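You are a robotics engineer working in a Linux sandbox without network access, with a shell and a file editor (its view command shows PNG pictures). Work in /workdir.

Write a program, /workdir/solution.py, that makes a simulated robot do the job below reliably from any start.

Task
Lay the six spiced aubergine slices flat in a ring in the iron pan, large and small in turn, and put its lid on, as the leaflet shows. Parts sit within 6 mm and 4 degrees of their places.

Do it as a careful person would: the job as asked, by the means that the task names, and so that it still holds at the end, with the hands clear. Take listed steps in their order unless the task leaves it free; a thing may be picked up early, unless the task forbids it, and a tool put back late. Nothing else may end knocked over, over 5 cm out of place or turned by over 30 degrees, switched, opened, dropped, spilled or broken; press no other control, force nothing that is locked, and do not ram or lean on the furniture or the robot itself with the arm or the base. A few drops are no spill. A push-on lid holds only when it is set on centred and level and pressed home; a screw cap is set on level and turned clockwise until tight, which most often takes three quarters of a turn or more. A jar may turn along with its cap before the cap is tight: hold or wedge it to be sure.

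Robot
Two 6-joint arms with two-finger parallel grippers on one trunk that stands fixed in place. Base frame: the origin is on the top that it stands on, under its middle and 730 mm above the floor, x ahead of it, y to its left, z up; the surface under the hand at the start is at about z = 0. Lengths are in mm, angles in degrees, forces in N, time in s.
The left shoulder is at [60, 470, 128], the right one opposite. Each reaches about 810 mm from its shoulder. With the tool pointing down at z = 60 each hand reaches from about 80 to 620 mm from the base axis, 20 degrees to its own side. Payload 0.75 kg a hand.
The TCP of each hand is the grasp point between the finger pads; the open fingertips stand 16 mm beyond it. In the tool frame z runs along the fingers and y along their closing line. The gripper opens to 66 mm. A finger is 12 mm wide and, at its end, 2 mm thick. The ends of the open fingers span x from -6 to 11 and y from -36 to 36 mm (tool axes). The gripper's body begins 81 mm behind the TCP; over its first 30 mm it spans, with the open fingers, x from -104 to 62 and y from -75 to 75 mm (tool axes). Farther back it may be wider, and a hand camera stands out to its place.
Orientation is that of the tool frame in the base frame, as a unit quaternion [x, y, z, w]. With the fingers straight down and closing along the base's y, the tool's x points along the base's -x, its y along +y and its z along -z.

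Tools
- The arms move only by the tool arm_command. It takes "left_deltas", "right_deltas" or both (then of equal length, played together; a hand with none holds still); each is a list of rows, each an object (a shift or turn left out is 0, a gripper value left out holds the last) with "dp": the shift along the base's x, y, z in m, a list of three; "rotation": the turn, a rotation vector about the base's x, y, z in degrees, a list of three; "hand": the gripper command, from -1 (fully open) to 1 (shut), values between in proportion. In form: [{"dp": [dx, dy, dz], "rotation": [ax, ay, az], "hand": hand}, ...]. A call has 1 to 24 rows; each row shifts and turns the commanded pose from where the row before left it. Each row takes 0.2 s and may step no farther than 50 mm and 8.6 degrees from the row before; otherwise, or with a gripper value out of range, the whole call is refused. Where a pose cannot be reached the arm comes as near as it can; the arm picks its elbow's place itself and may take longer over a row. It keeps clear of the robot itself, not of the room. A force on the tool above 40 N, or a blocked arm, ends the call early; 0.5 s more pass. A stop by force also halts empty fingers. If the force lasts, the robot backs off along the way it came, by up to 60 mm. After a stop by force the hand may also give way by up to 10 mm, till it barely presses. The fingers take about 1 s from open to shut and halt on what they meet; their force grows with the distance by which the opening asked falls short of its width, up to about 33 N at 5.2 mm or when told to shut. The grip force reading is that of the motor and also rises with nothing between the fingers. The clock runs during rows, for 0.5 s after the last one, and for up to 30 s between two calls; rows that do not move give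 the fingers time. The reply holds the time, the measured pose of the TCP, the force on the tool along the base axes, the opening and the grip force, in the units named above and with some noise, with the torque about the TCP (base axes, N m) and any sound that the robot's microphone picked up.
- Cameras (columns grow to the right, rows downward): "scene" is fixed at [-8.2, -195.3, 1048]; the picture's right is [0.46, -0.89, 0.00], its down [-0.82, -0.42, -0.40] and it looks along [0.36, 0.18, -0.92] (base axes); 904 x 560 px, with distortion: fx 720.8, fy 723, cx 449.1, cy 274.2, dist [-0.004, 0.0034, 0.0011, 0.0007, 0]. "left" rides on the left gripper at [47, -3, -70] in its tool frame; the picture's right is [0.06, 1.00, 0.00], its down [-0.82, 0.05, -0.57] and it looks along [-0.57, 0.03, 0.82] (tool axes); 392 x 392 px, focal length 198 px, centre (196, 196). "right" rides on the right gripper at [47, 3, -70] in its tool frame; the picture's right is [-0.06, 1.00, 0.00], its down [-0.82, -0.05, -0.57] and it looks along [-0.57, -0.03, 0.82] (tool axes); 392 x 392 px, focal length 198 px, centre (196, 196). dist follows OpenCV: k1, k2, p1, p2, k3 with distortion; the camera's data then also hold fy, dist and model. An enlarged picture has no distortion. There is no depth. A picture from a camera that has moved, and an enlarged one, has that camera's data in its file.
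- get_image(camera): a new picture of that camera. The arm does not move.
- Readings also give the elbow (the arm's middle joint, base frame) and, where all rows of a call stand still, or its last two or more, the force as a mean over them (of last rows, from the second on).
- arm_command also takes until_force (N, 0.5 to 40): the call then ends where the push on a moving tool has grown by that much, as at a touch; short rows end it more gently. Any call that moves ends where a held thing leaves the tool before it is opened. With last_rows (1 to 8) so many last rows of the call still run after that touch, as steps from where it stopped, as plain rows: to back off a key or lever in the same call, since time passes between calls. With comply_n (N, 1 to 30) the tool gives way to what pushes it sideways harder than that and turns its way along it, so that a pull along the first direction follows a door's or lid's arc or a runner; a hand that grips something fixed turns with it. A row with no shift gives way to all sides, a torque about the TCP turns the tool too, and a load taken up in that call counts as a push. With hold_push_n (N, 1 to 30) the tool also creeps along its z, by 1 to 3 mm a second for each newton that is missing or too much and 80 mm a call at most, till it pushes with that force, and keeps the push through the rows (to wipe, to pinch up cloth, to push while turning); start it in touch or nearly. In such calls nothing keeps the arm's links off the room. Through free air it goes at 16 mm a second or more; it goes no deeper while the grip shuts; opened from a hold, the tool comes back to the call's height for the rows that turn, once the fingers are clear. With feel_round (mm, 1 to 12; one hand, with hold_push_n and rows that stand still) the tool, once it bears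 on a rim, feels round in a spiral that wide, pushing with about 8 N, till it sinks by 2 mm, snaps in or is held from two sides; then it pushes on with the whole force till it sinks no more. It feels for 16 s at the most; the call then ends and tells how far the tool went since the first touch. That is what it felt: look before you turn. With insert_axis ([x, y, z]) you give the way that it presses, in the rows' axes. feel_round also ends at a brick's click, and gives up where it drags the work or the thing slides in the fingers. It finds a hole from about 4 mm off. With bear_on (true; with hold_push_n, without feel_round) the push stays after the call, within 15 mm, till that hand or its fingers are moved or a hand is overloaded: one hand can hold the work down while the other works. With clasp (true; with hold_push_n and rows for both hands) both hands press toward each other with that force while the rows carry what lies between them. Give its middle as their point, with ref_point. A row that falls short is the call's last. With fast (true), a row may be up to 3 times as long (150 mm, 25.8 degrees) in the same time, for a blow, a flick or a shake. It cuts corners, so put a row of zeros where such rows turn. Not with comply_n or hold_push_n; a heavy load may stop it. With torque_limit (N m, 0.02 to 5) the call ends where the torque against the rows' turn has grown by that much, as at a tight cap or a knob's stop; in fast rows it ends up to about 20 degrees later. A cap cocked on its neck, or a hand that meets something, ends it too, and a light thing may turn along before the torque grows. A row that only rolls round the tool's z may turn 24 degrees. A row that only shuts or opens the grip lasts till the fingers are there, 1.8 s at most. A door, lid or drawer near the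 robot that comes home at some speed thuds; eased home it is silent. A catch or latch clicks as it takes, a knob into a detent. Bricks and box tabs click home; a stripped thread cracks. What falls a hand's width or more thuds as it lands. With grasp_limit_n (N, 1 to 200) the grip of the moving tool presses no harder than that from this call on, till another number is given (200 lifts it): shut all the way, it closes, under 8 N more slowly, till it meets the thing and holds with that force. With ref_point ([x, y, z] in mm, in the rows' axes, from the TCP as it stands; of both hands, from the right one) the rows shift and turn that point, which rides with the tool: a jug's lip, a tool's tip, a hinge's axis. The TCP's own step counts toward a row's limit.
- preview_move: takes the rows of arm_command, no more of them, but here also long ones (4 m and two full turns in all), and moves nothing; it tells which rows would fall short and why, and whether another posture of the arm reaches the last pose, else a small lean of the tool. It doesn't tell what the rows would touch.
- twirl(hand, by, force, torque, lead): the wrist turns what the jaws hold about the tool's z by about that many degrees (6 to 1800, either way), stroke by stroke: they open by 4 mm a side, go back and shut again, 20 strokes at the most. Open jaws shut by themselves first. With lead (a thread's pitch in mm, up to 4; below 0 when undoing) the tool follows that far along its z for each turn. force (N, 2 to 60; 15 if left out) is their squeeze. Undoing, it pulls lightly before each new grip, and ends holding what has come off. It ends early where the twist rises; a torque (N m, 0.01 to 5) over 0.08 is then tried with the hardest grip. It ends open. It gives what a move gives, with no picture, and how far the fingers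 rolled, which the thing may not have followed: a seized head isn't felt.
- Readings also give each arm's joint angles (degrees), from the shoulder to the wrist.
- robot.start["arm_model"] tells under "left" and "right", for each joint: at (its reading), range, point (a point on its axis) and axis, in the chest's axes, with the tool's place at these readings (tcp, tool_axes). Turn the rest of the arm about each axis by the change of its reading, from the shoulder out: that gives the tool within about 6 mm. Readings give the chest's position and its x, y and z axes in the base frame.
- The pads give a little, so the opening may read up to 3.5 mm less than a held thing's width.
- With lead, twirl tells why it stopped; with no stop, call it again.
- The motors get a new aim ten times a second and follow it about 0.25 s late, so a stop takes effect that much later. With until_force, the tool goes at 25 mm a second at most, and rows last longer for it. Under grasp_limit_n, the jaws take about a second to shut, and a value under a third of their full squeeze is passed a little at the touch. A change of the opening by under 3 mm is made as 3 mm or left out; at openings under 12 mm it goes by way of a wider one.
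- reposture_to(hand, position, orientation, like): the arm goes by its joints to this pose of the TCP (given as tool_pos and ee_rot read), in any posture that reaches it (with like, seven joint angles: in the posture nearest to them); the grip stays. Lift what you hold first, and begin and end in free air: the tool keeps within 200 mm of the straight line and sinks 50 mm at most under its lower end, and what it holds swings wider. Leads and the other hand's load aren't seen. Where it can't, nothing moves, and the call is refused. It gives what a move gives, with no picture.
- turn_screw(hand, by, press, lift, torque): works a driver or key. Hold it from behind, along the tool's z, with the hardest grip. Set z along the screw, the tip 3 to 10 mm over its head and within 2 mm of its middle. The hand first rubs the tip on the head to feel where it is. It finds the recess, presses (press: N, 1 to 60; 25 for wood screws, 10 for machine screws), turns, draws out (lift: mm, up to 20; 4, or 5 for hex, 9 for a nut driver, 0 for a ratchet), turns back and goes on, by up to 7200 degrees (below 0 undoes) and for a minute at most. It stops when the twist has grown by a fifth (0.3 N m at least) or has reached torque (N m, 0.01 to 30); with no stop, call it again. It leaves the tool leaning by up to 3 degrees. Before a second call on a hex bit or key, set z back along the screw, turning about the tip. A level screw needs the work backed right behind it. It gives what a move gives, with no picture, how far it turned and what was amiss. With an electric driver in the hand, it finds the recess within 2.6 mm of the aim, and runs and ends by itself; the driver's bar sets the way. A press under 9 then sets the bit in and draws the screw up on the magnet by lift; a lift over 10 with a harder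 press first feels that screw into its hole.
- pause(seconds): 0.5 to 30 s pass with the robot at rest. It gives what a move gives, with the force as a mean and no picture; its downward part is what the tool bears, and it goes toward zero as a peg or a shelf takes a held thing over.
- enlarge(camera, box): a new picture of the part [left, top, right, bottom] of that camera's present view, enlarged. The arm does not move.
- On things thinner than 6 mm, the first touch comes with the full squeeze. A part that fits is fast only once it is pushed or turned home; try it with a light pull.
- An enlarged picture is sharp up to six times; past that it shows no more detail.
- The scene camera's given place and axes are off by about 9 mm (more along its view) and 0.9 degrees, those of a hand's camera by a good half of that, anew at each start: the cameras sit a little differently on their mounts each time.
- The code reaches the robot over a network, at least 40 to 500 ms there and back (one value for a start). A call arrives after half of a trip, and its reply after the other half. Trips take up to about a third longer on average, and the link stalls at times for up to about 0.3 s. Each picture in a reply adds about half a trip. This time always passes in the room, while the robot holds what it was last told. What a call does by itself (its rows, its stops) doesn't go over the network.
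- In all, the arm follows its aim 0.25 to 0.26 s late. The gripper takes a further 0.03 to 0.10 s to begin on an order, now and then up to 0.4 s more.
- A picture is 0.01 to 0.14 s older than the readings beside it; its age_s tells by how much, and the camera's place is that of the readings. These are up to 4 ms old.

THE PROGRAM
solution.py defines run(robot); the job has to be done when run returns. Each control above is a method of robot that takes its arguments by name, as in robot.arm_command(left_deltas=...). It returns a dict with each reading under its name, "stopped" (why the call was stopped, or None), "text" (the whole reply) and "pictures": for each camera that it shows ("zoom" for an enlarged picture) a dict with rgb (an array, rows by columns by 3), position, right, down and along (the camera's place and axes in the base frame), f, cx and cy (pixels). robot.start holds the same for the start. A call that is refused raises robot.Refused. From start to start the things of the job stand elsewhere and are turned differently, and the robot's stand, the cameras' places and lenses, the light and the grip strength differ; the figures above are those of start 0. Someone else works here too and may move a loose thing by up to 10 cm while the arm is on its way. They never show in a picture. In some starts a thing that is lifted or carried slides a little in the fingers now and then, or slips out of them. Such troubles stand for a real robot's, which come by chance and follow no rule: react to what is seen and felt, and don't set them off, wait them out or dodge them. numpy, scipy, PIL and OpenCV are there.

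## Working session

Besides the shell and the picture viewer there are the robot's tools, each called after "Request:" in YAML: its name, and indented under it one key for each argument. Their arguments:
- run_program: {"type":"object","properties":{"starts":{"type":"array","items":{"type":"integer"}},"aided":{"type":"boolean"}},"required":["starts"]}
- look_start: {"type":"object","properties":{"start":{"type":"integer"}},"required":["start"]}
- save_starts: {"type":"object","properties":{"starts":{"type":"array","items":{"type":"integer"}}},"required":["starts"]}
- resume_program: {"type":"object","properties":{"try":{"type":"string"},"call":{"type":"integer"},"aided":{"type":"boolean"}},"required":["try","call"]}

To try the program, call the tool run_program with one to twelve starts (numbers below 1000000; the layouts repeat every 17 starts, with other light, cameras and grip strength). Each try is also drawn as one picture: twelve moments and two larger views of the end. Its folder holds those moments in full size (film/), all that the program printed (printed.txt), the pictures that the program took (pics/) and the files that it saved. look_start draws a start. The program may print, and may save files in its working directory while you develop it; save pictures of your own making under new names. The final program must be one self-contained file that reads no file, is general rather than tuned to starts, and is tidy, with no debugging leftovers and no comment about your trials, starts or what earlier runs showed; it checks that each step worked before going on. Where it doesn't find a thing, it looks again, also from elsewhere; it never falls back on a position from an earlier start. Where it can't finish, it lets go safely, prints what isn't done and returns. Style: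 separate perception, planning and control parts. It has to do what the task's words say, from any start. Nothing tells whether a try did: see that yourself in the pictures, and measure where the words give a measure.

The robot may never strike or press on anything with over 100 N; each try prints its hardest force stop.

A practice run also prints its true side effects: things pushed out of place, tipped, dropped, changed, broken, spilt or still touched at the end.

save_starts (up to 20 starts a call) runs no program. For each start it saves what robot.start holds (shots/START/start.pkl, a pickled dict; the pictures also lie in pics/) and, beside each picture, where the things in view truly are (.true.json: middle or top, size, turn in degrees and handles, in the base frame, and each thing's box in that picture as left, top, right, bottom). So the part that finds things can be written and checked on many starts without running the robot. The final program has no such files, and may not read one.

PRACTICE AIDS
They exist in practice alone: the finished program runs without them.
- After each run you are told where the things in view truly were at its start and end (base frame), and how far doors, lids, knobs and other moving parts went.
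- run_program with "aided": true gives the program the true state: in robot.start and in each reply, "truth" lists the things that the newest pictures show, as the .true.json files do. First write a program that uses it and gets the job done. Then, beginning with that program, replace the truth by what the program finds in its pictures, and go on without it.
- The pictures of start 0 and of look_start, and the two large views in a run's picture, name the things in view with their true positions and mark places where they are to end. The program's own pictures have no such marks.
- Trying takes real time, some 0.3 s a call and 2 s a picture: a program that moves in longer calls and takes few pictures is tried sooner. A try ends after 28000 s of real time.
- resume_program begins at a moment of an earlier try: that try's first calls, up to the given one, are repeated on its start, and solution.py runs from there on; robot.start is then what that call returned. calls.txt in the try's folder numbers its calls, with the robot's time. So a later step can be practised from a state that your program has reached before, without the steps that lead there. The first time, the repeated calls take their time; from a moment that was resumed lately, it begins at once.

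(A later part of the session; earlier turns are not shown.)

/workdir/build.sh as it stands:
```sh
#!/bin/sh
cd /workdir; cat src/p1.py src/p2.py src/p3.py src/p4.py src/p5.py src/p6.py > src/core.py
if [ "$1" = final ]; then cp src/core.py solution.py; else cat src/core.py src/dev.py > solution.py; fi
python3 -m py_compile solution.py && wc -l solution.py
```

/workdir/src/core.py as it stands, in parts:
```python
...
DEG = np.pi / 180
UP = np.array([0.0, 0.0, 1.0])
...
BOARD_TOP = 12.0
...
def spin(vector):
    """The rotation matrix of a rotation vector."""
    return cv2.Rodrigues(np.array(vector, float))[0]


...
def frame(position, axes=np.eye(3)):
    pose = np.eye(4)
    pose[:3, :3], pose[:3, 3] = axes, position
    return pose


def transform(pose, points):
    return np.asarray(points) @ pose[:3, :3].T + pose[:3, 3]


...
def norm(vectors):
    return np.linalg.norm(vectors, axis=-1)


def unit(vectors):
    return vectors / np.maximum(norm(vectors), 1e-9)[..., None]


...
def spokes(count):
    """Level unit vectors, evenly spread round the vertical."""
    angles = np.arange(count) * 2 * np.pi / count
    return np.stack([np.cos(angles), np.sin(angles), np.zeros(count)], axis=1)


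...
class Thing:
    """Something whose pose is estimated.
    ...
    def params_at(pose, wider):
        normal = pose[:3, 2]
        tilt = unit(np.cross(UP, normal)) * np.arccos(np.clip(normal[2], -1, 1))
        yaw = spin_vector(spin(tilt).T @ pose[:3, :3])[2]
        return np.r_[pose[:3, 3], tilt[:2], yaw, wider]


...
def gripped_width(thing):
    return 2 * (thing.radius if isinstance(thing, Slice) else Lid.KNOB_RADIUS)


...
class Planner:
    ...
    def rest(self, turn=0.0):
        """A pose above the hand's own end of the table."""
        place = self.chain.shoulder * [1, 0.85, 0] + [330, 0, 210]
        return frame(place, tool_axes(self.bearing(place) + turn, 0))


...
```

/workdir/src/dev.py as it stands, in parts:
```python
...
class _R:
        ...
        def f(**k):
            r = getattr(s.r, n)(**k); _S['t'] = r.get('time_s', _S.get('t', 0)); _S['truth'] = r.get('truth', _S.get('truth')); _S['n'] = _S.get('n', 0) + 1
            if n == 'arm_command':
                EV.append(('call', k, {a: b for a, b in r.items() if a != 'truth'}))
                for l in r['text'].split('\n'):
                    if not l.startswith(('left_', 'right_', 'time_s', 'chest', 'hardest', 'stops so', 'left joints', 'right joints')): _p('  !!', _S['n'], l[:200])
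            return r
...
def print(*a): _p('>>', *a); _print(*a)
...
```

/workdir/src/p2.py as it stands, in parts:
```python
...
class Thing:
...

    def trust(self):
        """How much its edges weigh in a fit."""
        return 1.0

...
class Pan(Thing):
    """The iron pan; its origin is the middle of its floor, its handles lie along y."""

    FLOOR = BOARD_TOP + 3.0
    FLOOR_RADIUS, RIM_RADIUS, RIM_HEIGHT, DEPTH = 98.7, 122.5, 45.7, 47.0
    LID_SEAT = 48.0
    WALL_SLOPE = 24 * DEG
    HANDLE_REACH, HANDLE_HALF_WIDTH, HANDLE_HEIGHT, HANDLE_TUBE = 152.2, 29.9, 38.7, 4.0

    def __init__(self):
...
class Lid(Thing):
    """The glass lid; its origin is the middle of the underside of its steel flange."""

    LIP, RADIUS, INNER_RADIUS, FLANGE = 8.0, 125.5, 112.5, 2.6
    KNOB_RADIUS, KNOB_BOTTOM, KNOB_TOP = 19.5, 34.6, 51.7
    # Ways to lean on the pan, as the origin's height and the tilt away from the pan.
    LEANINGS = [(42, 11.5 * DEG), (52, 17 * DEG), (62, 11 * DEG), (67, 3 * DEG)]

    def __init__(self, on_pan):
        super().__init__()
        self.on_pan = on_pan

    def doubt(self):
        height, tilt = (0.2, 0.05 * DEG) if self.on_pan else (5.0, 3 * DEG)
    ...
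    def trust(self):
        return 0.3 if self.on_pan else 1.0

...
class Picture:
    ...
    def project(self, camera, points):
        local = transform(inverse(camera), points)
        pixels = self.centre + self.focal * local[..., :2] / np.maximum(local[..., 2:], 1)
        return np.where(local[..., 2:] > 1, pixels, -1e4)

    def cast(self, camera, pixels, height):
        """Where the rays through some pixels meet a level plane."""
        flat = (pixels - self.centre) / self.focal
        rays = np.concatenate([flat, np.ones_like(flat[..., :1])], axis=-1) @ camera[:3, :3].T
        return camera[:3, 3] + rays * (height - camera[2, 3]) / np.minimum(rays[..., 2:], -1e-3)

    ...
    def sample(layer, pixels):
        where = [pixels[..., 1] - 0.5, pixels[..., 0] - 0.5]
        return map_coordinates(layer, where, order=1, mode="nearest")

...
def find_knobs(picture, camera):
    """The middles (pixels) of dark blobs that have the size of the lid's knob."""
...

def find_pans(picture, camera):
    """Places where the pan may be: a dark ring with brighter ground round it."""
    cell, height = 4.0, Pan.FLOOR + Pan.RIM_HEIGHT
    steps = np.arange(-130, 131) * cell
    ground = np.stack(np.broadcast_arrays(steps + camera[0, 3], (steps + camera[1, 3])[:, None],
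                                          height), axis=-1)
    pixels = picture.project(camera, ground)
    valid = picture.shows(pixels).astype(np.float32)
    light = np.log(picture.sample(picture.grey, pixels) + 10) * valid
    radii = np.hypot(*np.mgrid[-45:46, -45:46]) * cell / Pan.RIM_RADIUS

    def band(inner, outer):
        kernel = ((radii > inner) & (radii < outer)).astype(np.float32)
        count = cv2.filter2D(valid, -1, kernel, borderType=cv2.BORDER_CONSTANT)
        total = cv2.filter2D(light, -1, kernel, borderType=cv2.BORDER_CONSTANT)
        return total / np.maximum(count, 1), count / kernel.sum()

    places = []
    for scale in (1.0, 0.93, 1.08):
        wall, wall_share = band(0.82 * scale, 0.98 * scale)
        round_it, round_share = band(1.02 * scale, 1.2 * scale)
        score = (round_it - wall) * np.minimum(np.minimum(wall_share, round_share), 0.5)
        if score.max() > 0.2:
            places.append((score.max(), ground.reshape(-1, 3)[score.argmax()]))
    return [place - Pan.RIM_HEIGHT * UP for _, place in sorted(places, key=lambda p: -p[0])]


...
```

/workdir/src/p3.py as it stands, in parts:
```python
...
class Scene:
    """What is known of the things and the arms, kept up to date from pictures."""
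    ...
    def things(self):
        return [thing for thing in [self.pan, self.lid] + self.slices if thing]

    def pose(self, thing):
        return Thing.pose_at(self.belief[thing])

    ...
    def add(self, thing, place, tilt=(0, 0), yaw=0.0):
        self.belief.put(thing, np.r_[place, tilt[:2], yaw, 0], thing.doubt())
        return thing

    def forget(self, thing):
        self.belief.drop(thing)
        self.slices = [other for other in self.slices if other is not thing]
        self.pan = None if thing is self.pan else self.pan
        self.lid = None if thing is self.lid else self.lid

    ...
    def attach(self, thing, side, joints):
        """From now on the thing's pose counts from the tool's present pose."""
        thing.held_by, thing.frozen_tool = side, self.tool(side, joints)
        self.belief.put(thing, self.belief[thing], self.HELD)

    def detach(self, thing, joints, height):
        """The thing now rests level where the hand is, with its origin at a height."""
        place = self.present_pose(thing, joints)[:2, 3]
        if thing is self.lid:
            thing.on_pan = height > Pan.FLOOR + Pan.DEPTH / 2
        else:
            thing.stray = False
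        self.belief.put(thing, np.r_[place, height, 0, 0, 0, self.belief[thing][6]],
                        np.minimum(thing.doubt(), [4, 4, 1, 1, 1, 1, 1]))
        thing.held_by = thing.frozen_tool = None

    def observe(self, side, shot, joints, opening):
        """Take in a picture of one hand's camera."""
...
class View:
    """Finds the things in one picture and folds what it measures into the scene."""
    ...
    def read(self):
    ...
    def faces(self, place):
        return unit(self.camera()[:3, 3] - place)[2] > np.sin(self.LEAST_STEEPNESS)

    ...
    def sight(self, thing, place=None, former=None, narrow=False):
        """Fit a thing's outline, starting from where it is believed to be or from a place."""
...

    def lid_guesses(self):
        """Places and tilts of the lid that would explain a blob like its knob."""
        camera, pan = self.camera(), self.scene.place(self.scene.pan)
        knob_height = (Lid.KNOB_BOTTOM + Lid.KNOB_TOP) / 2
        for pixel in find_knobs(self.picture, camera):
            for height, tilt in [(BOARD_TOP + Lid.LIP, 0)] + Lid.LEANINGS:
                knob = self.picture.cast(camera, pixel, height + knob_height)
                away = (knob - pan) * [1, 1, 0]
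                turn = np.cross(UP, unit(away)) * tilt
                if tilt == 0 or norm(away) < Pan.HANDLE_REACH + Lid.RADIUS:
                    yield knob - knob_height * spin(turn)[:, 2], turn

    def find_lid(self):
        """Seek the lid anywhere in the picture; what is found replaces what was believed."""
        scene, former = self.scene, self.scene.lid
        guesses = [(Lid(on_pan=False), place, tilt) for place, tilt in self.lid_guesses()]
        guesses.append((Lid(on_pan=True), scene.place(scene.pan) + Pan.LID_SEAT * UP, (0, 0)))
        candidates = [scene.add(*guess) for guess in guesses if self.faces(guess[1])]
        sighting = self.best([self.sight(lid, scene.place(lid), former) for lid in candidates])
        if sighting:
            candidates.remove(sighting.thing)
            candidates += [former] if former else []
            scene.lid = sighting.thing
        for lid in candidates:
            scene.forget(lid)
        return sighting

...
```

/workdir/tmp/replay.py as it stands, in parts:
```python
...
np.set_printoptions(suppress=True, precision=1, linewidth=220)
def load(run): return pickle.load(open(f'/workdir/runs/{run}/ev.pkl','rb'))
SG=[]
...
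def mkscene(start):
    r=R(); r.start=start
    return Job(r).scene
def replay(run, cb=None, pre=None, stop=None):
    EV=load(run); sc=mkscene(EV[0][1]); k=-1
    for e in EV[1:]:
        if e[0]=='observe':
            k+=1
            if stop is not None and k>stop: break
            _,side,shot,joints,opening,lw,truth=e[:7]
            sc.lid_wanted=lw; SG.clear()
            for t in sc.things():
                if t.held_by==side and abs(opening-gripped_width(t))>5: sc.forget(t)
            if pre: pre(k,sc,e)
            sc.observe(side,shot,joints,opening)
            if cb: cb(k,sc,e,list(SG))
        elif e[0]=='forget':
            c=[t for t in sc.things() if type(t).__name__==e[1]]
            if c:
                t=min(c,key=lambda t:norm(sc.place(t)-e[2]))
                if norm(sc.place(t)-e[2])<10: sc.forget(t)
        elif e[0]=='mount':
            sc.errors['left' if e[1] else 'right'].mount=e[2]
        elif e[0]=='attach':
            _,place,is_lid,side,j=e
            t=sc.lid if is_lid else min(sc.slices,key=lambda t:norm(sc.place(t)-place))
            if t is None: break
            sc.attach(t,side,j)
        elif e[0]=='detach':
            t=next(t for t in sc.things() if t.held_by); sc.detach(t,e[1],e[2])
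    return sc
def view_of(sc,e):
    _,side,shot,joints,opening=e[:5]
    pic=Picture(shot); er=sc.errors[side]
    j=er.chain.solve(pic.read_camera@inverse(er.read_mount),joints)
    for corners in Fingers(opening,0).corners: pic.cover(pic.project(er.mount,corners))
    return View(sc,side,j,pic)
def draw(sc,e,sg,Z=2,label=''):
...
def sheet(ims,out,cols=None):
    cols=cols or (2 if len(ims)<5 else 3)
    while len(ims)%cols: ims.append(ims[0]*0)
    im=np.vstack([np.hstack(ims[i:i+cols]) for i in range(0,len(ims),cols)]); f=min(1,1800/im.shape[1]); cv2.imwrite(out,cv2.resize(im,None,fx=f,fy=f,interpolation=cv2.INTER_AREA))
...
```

View /workdir/tmp/a.png

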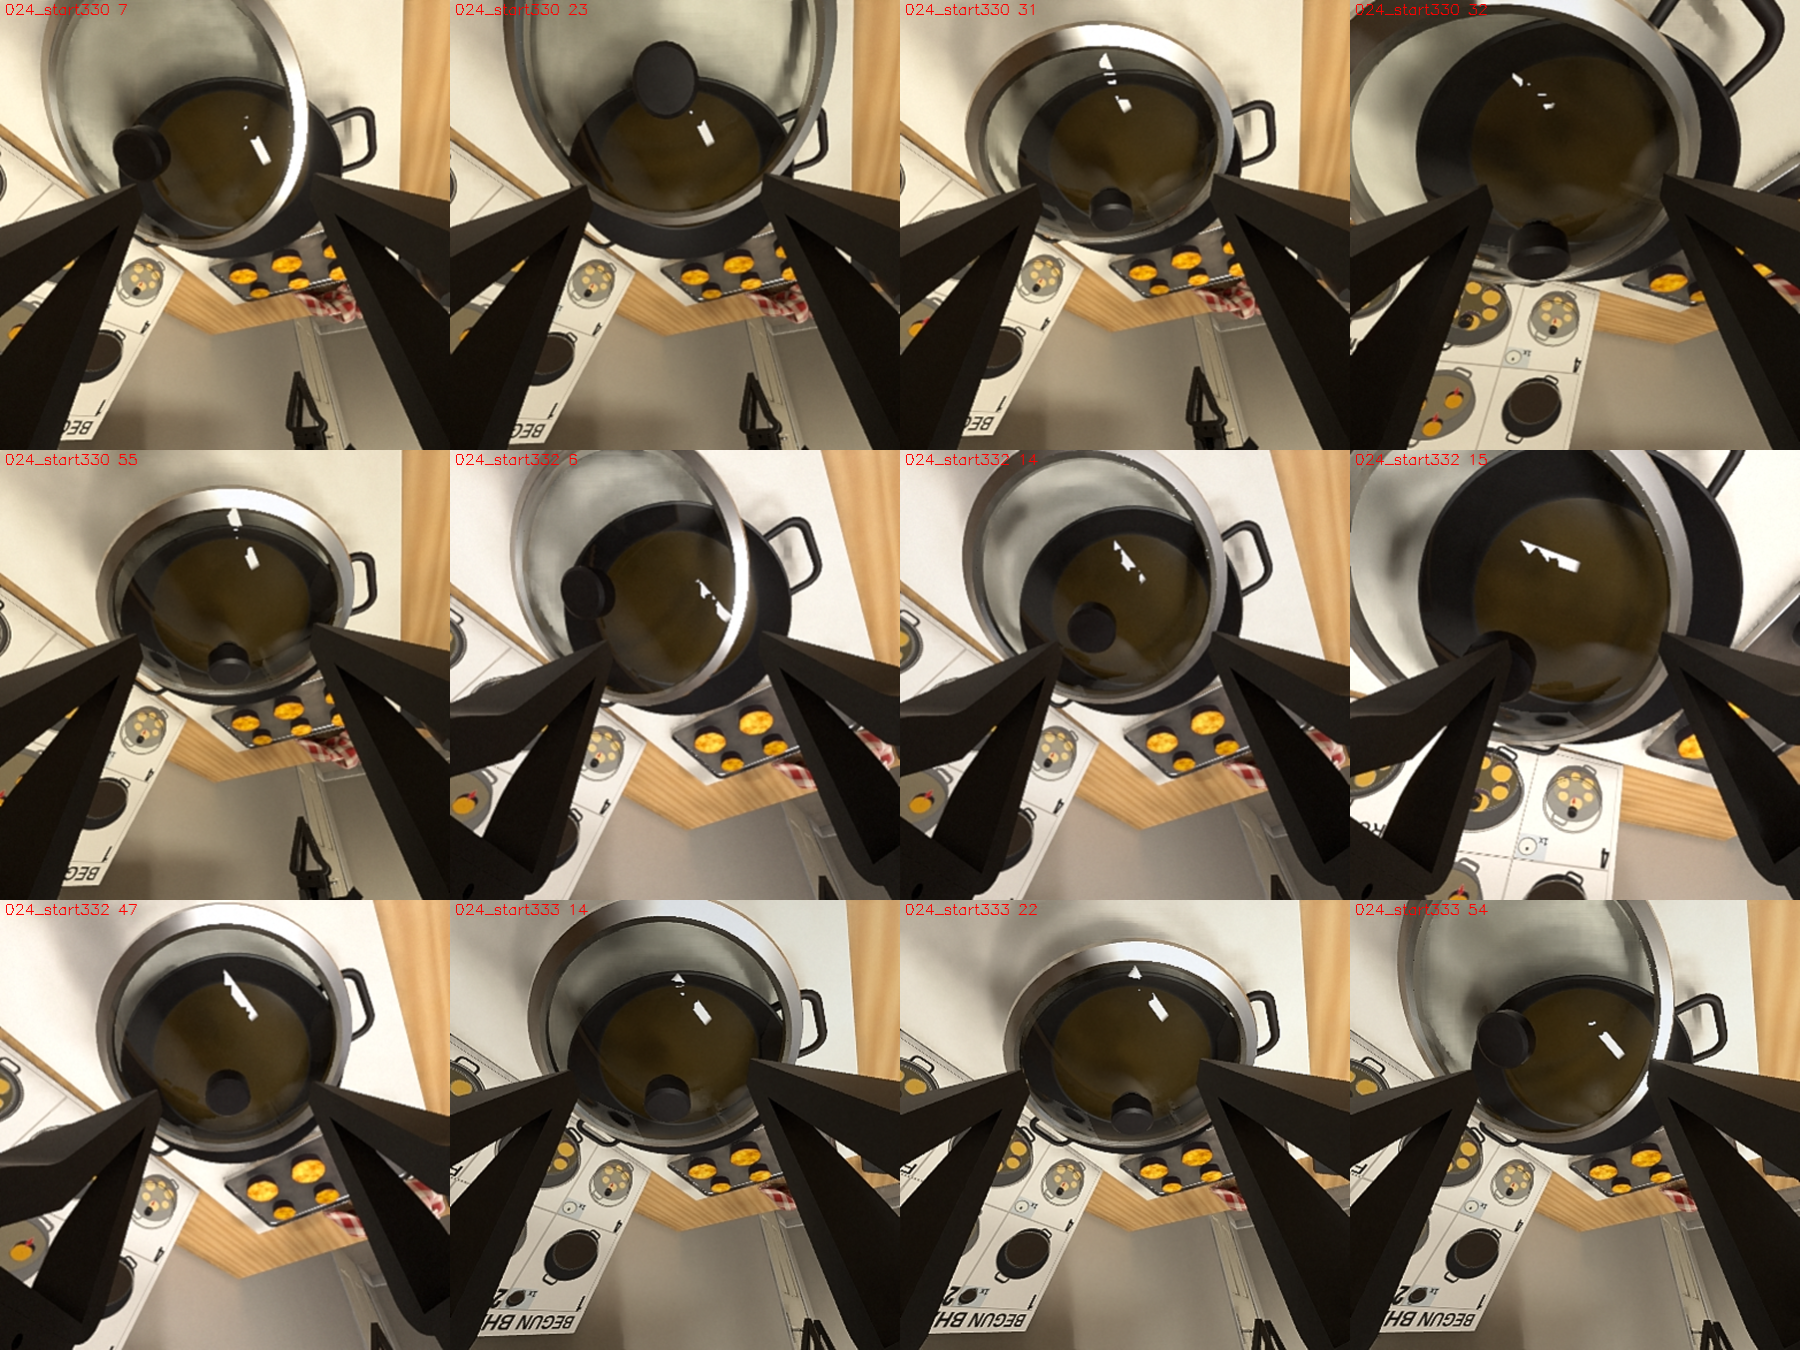

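```bash
cd /workdir; cp -r src /workdir/tmp/src_before_rest; python3 - <<'P'
p='src/p2.py'; s=open(p).read()
old=s[s.index("    # Ways to lean on the pan"):s.index("    def trust(self):\n        return 0.3")]
new='''    # How it comes to rest off the pan's middle: the offset, its height and its
    # outward tilt. It dips into the pan, lies on the rim, or leans on the board.
    RESTS = np.array([(0, 63, 0), (8, 66, -2), (37, 69, -9), (38, 70, 0), (60, 70, 0),
                      (76, 61, 22), (115, 55, 18), (180, 49, 15), (245, 41, 11)]) * [1, 1, DEG]

    def __init__(self, on_pan, seated=False):
        super().__init__()
        self.on_pan, self.seated = on_pan, seated

    def doubt(self):
        height, tilt = (0.2, 0.05) if self.seated else (1.5, 1.5) if self.on_pan else (5.0, 3.0)
        return np.array([50, 50, height, tilt * DEG, tilt * DEG, 1e-3, 0.1])

'''
s=s.replace(old,new)
old="def find_pans(picture, camera):"
new='''def find_lids_on_pan(picture, camera, pan):
    """The ways to rest on a pan that best explain the edges of a ring, as (place, tilt)."""
    layer, found = cv2.GaussianBlur(picture.layers["steel"], (0, 0), 1), []
    radii = np.array([Lid.INNER_RADIUS, Lid.RADIUS])[:, None] + [-3.5, 3.5]
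    ring = radii[:, :, None, None] * spokes(48) + Lid.FLANGE * UP
    for offset in np.arange(12, Lid.RESTS[-1, 0], 5):
        height, tilt = (np.interp(offset, Lid.RESTS[:, 0], Lid.RESTS[:, k]) for k in (1, 2))
        outward = spokes(int(2 * np.pi * offset / 5))
        places = pan * [1, 1, 0] + offset * outward + height * UP
        tilts = np.cross(UP, outward) * tilt
        points = np.einsum("nij,...j->...ni", Rotation.from_rotvec(tilts).as_matrix(), ring)
        pixels = picture.project(camera, points + places)
        light, shows = picture.sample(layer, pixels), picture.shows(pixels).all(axis=1)
        edges = np.minimum(np.abs(light[:, 0] - light[:, 1]) / 15, 1) - 0.5
        scores = (edges * shows).sum(axis=(0, 1))
        best = scores.argmax()
        found.append((scores[best], places[best], tilts[best]))
    return [rest[1:] for rest in sorted(found, key=lambda rest: -rest[0])[:3]]


def find_pans(picture, camera):'''
s=s.replace(old,new); open(p,'w').write(s)
p='src/p3.py'; s=open(p).read()
old=s[s.index("    def lid_guesses(self):"):s.index("        candidates = [scene.add(*guess)")]
new='''    def lid_guesses(self):
        """Lids with a place and a tilt: on the board, askew on the pan, and seated."""
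        camera, pan = self.camera(), self.scene.place(self.scene.pan)
        knob_height = (Lid.KNOB_BOTTOM + Lid.KNOB_TOP) / 2
        for pixel in find_knobs(self.picture, camera):
            knob = self.picture.cast(camera, pixel, BOARD_TOP + Lid.LIP + knob_height)
            yield Lid(on_pan=False), knob - knob_height * UP, (0, 0)
        for place, tilt in find_lids_on_pan(self.picture, camera, pan):
            yield Lid(on_pan=norm((place - pan)[:2]) < Pan.RIM_RADIUS + 10), place, tilt
        yield Lid(on_pan=True, seated=True), pan + Pan.LID_SEAT * UP, (0, 0)

    def find_lid(self):
        """Seek the lid anywhere in the picture; what is found replaces what was believed."""
        scene, former = self.scene, self.scene.lid
'''
s=s.replace(old,new).replace("for guess in guesses if self.faces","for guess in self.lid_guesses() if self.faces")
s=s.replace("thing.on_pan = height > Pan.FLOOR + Pan.DEPTH / 2","thing.on_pan = thing.seated = height > Pan.FLOOR + Pan.DEPTH / 2")
open(p,'w').write(s)
P
./build.sh; cd tmp; cat > lidlab.py <<'P'
from replay import *
import glob,time
def truth(e,name): return next((t for t in e[6] or [] if name in t['name']),None)
def true_pose(sc,tl,tp):
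    off=np.array(tl['centre'])-tp['centre']; d=norm(off[:2]); tilt=np.cross(UP,unit(off*[1,1,0]))*tl.get('tilt',0)*DEG*(-1 if d<40 else 1)
    return frame(sc.place(sc.pan)+[0,0,22]+off-23*spin(tilt)[:,2],spin(tilt)),d
VERB='-v' in sys.argv
for d in sorted(sum([glob.glob('/workdir/runs/'+a) for a in sys.argv[1:]],[])):
    run=d.split('/')[-1]; out=[]; st={}
    def pre(k,sc,e):
        if sc.lid and sc.lid.held_by and e[4]>50: sc.forget(sc.lid)
        if k>5 and '024' in run: e_=list(e); sc.lid_wanted=True
    def cb(k,sc,e,sg):
        tl,tp=truth(e,'lid') or st.get('l'),truth(e,'iron pan') or st.get('p'); st['l'],st['p']=tl,tp
        if not sc.lid_wanted or sc.lid and sc.lid.held_by or not tl: return
        P,dd=true_pose(sc,tl,tp)
        if abs(dd-st.get('d',-9))>2: out.append('\n  [%.0f,%d]'%(dd,tl.get('tilt',0)))
        st['d']=dd
        s=[s for s in sg if s.thing is sc.lid]
        if s:
            c=transform(sc.pose(sc.lid),[0,0,43])-transform(P,[0,0,43])
            out.append('%d:%s%.2f(%.0f)'%(k,'S' if sc.lid.seated else 'P' if sc.lid.on_pan else '',s[0].match,norm(c)))
        else: out.append('%d:-'%k)
    t=time.time(); replay(run,cb,pre,stop=70); print(run,*out,'%.0fs'%(time.time()-t),flush=True)
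P
python3 - <<'P'
s=open('replay.py').read()
s=s.replace("            if t is None: break\n","            if t is None:\n                if run.startswith('024'): continue\n                break\n")
open('replay.py','w').write(s)
P
python3 lidlab.py '024*'
```

```text
1846 solution.py
024_start330 
  [325,0] 4:0.90(3) 5:0.97(4) 6:1.00(4) 
  [100,20] 7:- 8:- 9:- 10:- 11:- 12:- 13:- 14:- 
  [89,22] 15:- 16:- 17:- 18:- 19:- 20:- 21:- 22:- 
  [121,18] 23:- 24:- 25:- 26:- 27:P0.65(4) 28:- 29:- 30:- 
  [33,9] 31:0.71(17) 32:- 33:- 34:- 35:0.71(9) 36:0.76(4) 37:0.83(3) 38:0.80(3) 
  [27,7] 39:- 40:- 41:- 42:- 43:- 44:- 45:- 46:- 
  [89,22] 47:- 48:- 49:- 50:- 51:- 52:- 53:- 54:- 
  [22,6] 55:- 56:- 57:- 58:- 59:- 60:P0.64(8) 61:- 62:- 40s
024_start331 
  [300,0] 3:0.96(3) 4:0.97(4) 5:1.00(4) 
  [91,21] 6:P0.69(2) 7:- 8:- 9:- 10:P0.77(2) 11:P0.70(2) 12:- 13:- 14:- 15:- 16:- 17:- 18:- 19:- 20:P0.72(4) 21:- 22:- 23:P0.70(2) 24:- 25:P0.70(1) 26:- 27:- 28:- 29:P0.67(7) 30:- 31:P0.72(2) 32:P0.66(2) 33:P0.75(1) 34:- 35:- 36:- 37:- 38:- 39:- 40:P0.73(1) 41:P0.63(1) 42:P0.76(0) 43:- 44:- 45:- 46:- 47:- 48:- 49:P0.66(1) 50:P0.75(1) 51:- 52:- 53:- 54:- 55:- 56:- 57:- 58:- 59:P0.77(1) 60:- 61:- 62:- 63:- 64:- 65:- 66:- 67:P0.73(1) 68:P0.67(1) 69:P0.80(1) 70:- 45s
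024_start332 
  [321,0] 3:1.00(4) 4:0.92(4) 5:0.96(4) 
  [88,21] 6:P0.74(2) 7:- 8:- 9:- 10:- 11:P0.77(2) 12:- 13:- 
  [51,0] 14:- 15:- 16:- 17:- 18:- 19:- 20:- 21:- 
  [13,4] 22:S0.67(5) 23:S0.69(6) 24:S0.74(5) 25:- 26:- 27:S0.69(5) 28:0.72(1) 29:0.73(1) 30:- 
  [124,18] 31:P0.70(2) 32:- 33:- 34:- 35:P0.74(1) 36:- 37:- 38:- 
  [98,20] 39:P0.63(6) 40:- 41:- 42:- 43:P0.78(4) 44:P0.63(5) 45:- 46:- 
  [22,6] 47:- 48:- 49:- 50:- 51:- 52:- 53:- 54:- 
  [47,0] 55:- 56:- 57:- 58:- 59:- 60:- 61:- 62:- 45s
024_start333 
  [329,0] 3:0.97(1) 4:0.97(1) 5:1.00(1) 
  [124,18] 6:- 7:- 8:- 9:- 10:P0.75(3) 11:- 12:- 13:- 
  [41,0] 14:- 15:- 16:- 17:- 18:- 19:- 20:- 21:- 
  [17,5] 22:P0.65(8) 23:- 24:- 25:- 26:- 27:P0.69(9) 28:- 29:- 
  [87,22] 30:- 31:- 32:- 33:- 34:- 35:- 36:- 37:- 
  [23,6] 38:- 39:- 40:- 41:- 42:- 43:- 44:- 45:- 
  [90,21] 46:- 47:- 48:- 49:- 50:- 51:- 52:- 53:- 
  [100,20] 54:- 55:- 56:- 57:- 58:- 59:- 60:- 61:- 35s
```

```bash
cd /workdir/tmp; cat > lidlab2.py <<'P'
from replay import *
import glob
def truth(e,name): return next((t for t in e[6] or [] if name in t['name']),None)
def true_pose(sc,tl,tp):
    off=np.array(tl['centre'])-tp['centre']; d=norm(off[:2]); tilt=np.cross(UP,unit(off*[1,1,0]))*tl.get('tilt',0)*DEG*(-1 if d<40 else 1)
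    return frame(sc.place(sc.pan)+[0,0,22]+off-23*spin(tilt)[:,2],spin(tilt)),d
import copy
DATA=[]
View.read_lid=lambda self: []
for d in sorted(glob.glob('/workdir/runs/024*')+glob.glob('/workdir/runs/023*')+glob.glob('/workdir/runs/021*')+glob.glob('/workdir/runs/016*')):
    run=d.split('/')[-1]; st={}
    Scene.attach0=getattr(Scene,'attach0',Scene.attach)
    def cb(k,sc,e,sg):
        tl,tp=truth(e,'lid') or st.get('l'),truth(e,'iron pan') or st.get('p'); st['l'],st['p']=tl,tp
        if not tl or not sc.pan or not (e[5] or '024' in run) or e[4]<45: return
        P,dd=true_pose(sc,tl,tp)
        if view_of(sc,e).faces(sc.place(sc.pan)) and tl['centre'][2]<100: DATA.append((run,k,copy.deepcopy(sc),e[:5],P,dd))
    EV=load(run); sc=mkscene(EV[0][1]); k=-1
    for e in EV[1:]:
        if e[0]=='observe':
            k+=1
            if k>64: break
            for t in sc.things():
                if t.held_by==e[1] and abs(e[4]-gripped_width(t))>5: sc.forget(t)
            if e[5] and e[4]<45: continue
            sc.observe(*e[1:5]); cb(k,sc,e,None)
        elif e[0]=='mount': sc.errors['left' if e[1] else 'right'].mount=e[2]
        elif e[0]=='attach' and not e[2]: sc.attach(min(sc.slices,key=lambda t:norm(sc.place(t)-e[1])),e[3],e[4])
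        elif e[0]=='detach' and any(t.held_by for t in sc.things()): sc.detach(next(t for t in sc.things() if t.held_by),e[1],e[2])
pickle.dump(DATA,open('lidlab.pkl','wb')); print(len(DATA))
P
python3 lidlab2.py; cat > lidlab3.py <<'P'
from replay import *
DATA=pickle.load(open('lidlab.pkl','rb')); last=None; ims=[]
for run,k,sc,e,P,dd in DATA:
    if dd>250 or '024' not in run or '331' in run: continue
    v=view_of(sc,e); G=find_lids_on_pan(v.picture,v.camera(),sc.place(sc.pan))
    er=[norm(p-P[:3,3]) for p,t in G]
    lid=sc.add(Lid(True),P[:3,3],Thing.params_at(P,0)[3:5]); s=v.sight(lid,sc.place(lid))
    outer=norm(s.points[:,:2])>120
    if (run,round(dd))!=last: print('\n',run[-3:],round(dd),end=': ')
    last=(run,round(dd))
    print('%d e%.0f %.0f/%.0f/%.0f'%(k,min(er),100*s.seen,100*s.clear[outer].mean(),100*s.clear[~outer].mean()),end=' | ')
    if (run[-3:],k) in [('330',7),('330',8),('330',31),('330',55),('332',14),('332',47),('333',14),('333',30),('333',38)]:
        sc.lid=lid; sc.belief.mean[sc.belief.index[lid]]=s.params; ims.append(draw(sc,e,[s],label=f'{run} {k}'))
sheet(ims,'a.png')
P
python3 lidlab3.py
```

```text
Shell command timed out.
Tool interaction exceeded 880.0 seconds.
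```

```bash

```

```text
(no output)
```

```bash
cd /workdir/tmp; free -m; ls -la lidlab*; ps aux --sort=-%mem | head -5 | cut -c1-200
```

```text
               total        used        free      shared  buff/cache   available
Mem:            3984         365        3648          13         190        3619
Swap:              0           0           0
-rw-r--r-- 1 agent agent 1385 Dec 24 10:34 lidlab.py
-rw-r--r-- 1 agent agent 1735 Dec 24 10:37 lidlab2.py
USER       PID %CPU %MEM    VSZ   RSS TTY      STAT START   TIME COMMAND
root         1  0.5  0.3  65580 13084 ?        S<Ll 06:06   1:28 /process_api --firecracker-init --addr 0.0.0.0:2024 --max-ws-buffer-size 32768 --block-local-connections --log-vsock-port 5002 --contro
agent     6194  0.0  0.1   5392  4256 ?        Ss   10:52   0:00 bash /dev/fd/3
agent     6323  0.0  0.1   7112  4224 ?        R    10:52   0:00 ps aux --sort=-%mem
```

```bash
cd /workdir/tmp; du -sh ../runs/02[134]*/ev.pkl | tr '\n' ' '; df -h /workdir | tail -1; sed -i "s#sorted(glob.glob('/workdir/runs/024\*').*#sorted(glob.glob('/workdir/runs/'+sys.argv[1])):#; s#open('lidlab.pkl','wb')#open('lidlab_'+sys.argv[2]+'.pkl','wb')#" lidlab2.py; grep -n "argv" lidlab2.py; (ulimit -v 2500000; OMP_NUM_THREADS=1 OPENBLAS_NUM_THREADS=1 timeout 200 python3 lidlab2.py '024*' a); ls -la lidlab_a.pkl
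```

```text
28M	../runs/021_start0/ev.pkl 28M	../runs/021_start1/ev.pkl 33M	../runs/021_start4/ev.pkl 29M	../runs/021_start7/ev.pkl 38M	../runs/021_start8/ev.pkl 36M	../runs/021_start9/ev.pkl 30M	../runs/023_start320/ev.pkl 191M	../runs/023_start321/ev.pkl 27M	../runs/023_start322/ev.pkl 27M	../runs/023_start323/ev.pkl 32M	../runs/023_start324/ev.pkl 27M	../runs/023_start325/ev.pkl 86M	../runs/023_start326/ev.pkl 28M	../runs/023_start327/ev.pkl 31M	../runs/024_start330/ev.pkl 58M	../runs/024_start331/ev.pkl 31M	../runs/024_start332/ev.pkl 31M	../runs/024_start333/ev.pkl /dev/vda        252G  6.1G   76G   8% /
10:for d in sorted(glob.glob('/workdir/runs/'+sys.argv[1])):
30:pickle.dump(DATA,open('lidlab_'+sys.argv[2]+'.pkl','wb')); print(len(DATA))
235
-rw-r--r-- 1 agent agent 116597489 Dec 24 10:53 lidlab_a.pkl
```

```bash
cd /workdir/tmp; cat > lim <<'P'
#!/bin/sh
ulimit -v 2500000; export OMP_NUM_THREADS=1 OPENBLAS_NUM_THREADS=1; exec timeout 500 python3 "$@"
P
chmod +x lim; cat > lidlab3.py <<'P'
from replay import *
DATA=pickle.load(open('lidlab_a.pkl','rb')); last=None; ims=[]
for run,k,sc,e,P,dd in DATA:
    if dd>250 or '024' not in run or '331' in run: continue
    v=view_of(sc,e); G=find_lids_on_pan(v.picture,v.camera(),sc.place(sc.pan))
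    er=[norm(p-P[:3,3]) for p,t in G]
    lid=sc.add(Lid(True),P[:3,3],Thing.params_at(P,0)[3:5]); s=v.sight(lid,sc.place(lid))
    if (run,round(dd))!=last: print('\n',run[-3:],round(dd),end=': ')
    last=(run,round(dd))
    if s.seen==0: continue
    outer=norm(s.points[:,:2])>120
    print('%d e%.0f %.0f/%.0f/%.0f'%(k,min(er),100*s.seen,100*s.clear[outer].mean(),100*s.clear[~outer].mean()),end=' | ')
    if (run[-3:],k) in [('330',7),('330',8),('330',31),('330',55),('332',14),('332',47),('333',14),('333',30),('333',38)]:
        sc.lid=lid; sc.belief.mean[sc.belief.index[lid]]=s.params; ims.append(draw(sc,e,[s],label=f'{run} {k}'))
sheet(ims,'a.png')
P
./lim lidlab3.py
```

```text
 330 100: 7 e0 72/29/49 | 8 e5 52/44/71 | 9 e19 45/30/35 | 10 e5 43/61/48 | 11 e0 100/33/53 | 12 e0 70/40/52 | 13 e5 51/28/45 | 14 e5 40/44/64 | 
 330 89: 15 e3 75/76/62 | 16 e3 65/50/68 | 17 e40 45/17/37 | 18 e4 37/54/73 | 19 e3 100/45/32 | 20 e3 80/52/50 | 21 e7 49/33/41 | 22 e3 40/33/59 | 
 330 121: 23 e3 56/51/76 | 24 e3 35/97/80 | 25 e3 34/89/81 | 26 e3 22/85/4 | 27 e3 95/81/68 | 28 e3 55/48/76 | 29 e8 52/35/36 | 30 e74 37/23/41 | 
 330 33: 31 e1 83/52/47 | 32 e1 60/41/39 | 33 e1 64/33/30 | 34 e174 12/58/67 | 35 e1 100/38/46 | 36 e1 81/52/44 | 37 e1 47/83/80 | 38 e1 40/29/55 | 
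 330 27: 39 e2 82/52/51 | 40 e2 65/51/41 | 41 e2 61/51/26 | 42 e172 7/33/38 | 43 e2 100/34/13 | 44 e2 80/55/45 | 45 e2 55/50/22 | 46 e2 40/36/33 | 
 330 89: 47 e4 69/29/70 | 48 e6 50/43/64 | 49 e35 47/29/40 | 50 e4 25/55/64 | 51 e2 100/51/52 | 52 e4 67/32/38 | 53 e4 48/32/49 | 54 e2 35/34/80 | 
 330 22: 55 e2 82/59/49 | 56 e2 62/26/40 | 57 e2 59/48/28 | 58 e225 7/75/0 | 59 e2 100/42/55 | 60 e2 81/59/51 | 61 e2 57/25/44 | 62 e3 42/18/53 | 
 332 88: 6 e2 75/87/67 | 7 e2 69/39/57 | 8 e2 51/20/48 | 9 e2 62/34/71 | 10 e2 58/43/50 | 11 e2 76/88/62 | 12 e4 57/20/55 | 13 e8 52/26/52 | 
 332 51: 14 e2 81/86/46 | 15 e3 52/33/74 | 16 e4 55/27/25 | 17 e2 54/36/64 | 18 e3 72/42/31 | 19 e2 80/84/52 | 20 e2 57/73/50 | 21 e4 54/22/37 | 
 332 13: 22 e3 82/61/47 | 23 e3 66/53/69 | 24 e3 65/22/87 | 25 e18 54/28/18 | 26 e3 78/53/66 | 27 e3 82/60/47 | 28 e3 59/22/58 | 29 e3 60/36/59 | 30 e3 55/27/48 | 
 332 124: 31 e1 61/99/47 | 32 e4 35/88/86 | 33 e4 44/98/72 | 34 e4 66/87/22 | 35 e1 74/98/50 | 36 e1 59/97/52 | 37 e1 54/37/59 | 38 e1 52/27/39 | 
 332 98: 39 e2 65/82/51 | 40 e6 50/31/54 | 41 e4 40/81/72 | 42 e4 54/50/49 | 43 e2 72/66/57 | 44 e4 65/82/54 | 45 e65 54/27/40 | 46 e73 48/35/56 | 
 332 22: 47 e2 84/53/28 | 48 e2 62/21/29 | 49 e2 60/43/28 | 50 e3 44/56/53 | 51 e2 78/32/69 | 52 e2 82/47/27 | 53 e2 57/25/31 | 54 e2 53/41/30 | 
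 332 47: 55 e1 81/85/41 | 56 e6 57/32/66 | 57 e1 56/31/24 | 58 e1 55/35/58 | 59 e1 73/36/34 | 60 e1 80/86/40 | 61 e1 58/18/35 | 62 e6 53/16/38 | 
 333 124: 6 e1 54/74/44 | 7 e1 34/87/81 | 8 e1 32/81/86 | 9 e1 45/40/30 | 10 e1 100/88/63 | 11 e1 54/47/51 | 12 e1 49/27/40 | 13 e88 37/31/52 | 
 333 41: 14 e5 76/51/37 | 15 e15 55/27/36 | 16 e1 51/11/54 | 17 e179 24/42/75 | 18 e5 100/52/45 | 19 e5 77/54/30 | 20 e1 51/37/47 | 21 e5 40/38/56 | 
 333 17: 22 e3 79/56/67 | 23 e3 64/44/57 | 24 e3 60/45/44 | 25 e164 7/25/25 | 26 e3 100/35/57 | 27 e3 77/55/65 | 28 e3 52/14/64 | 29 e3 40/35/60 | 
 333 87: 30 e5 70/40/55 | 31 e1 54/26/63 | 32 e7 44/30/32 | 33 e4 39/67/86 | 34 e1 100/40/43 | 35 e1 68/36/58 | 36 e5 45/22/40 | 37 e5 38/27/63 | 
 333 23: 38 e3 79/51/53 | 39 e3 59/30/46 | 40 e3 55/50/29 | 41 e177 22/39/35 | 42 e3 100/39/45 | 43 e3 78/54/58 | 44 e3 51/39/36 | 45 e3 40/43/51 | 
 333 90: 46 e3 63/26/29 | 47 e12 48/31/66 | 48 e16 42/35/57 | 49 e5 34/41/49 | 50 e5 100/44/57 | 51 e10 63/26/27 | 52 e16 48/40/52 | 53 e6 35/39/83 | 
 333 100: 54 e1 64/40/68 | 55 e6 47/25/63 | 56 e21 42/33/23 | 57 e1 48/65/65 | 58 e1 100/32/51 | 59 e6 63/35/73 | 60 e6 47/27/36 | 61 e9 38/39/49 | 
```

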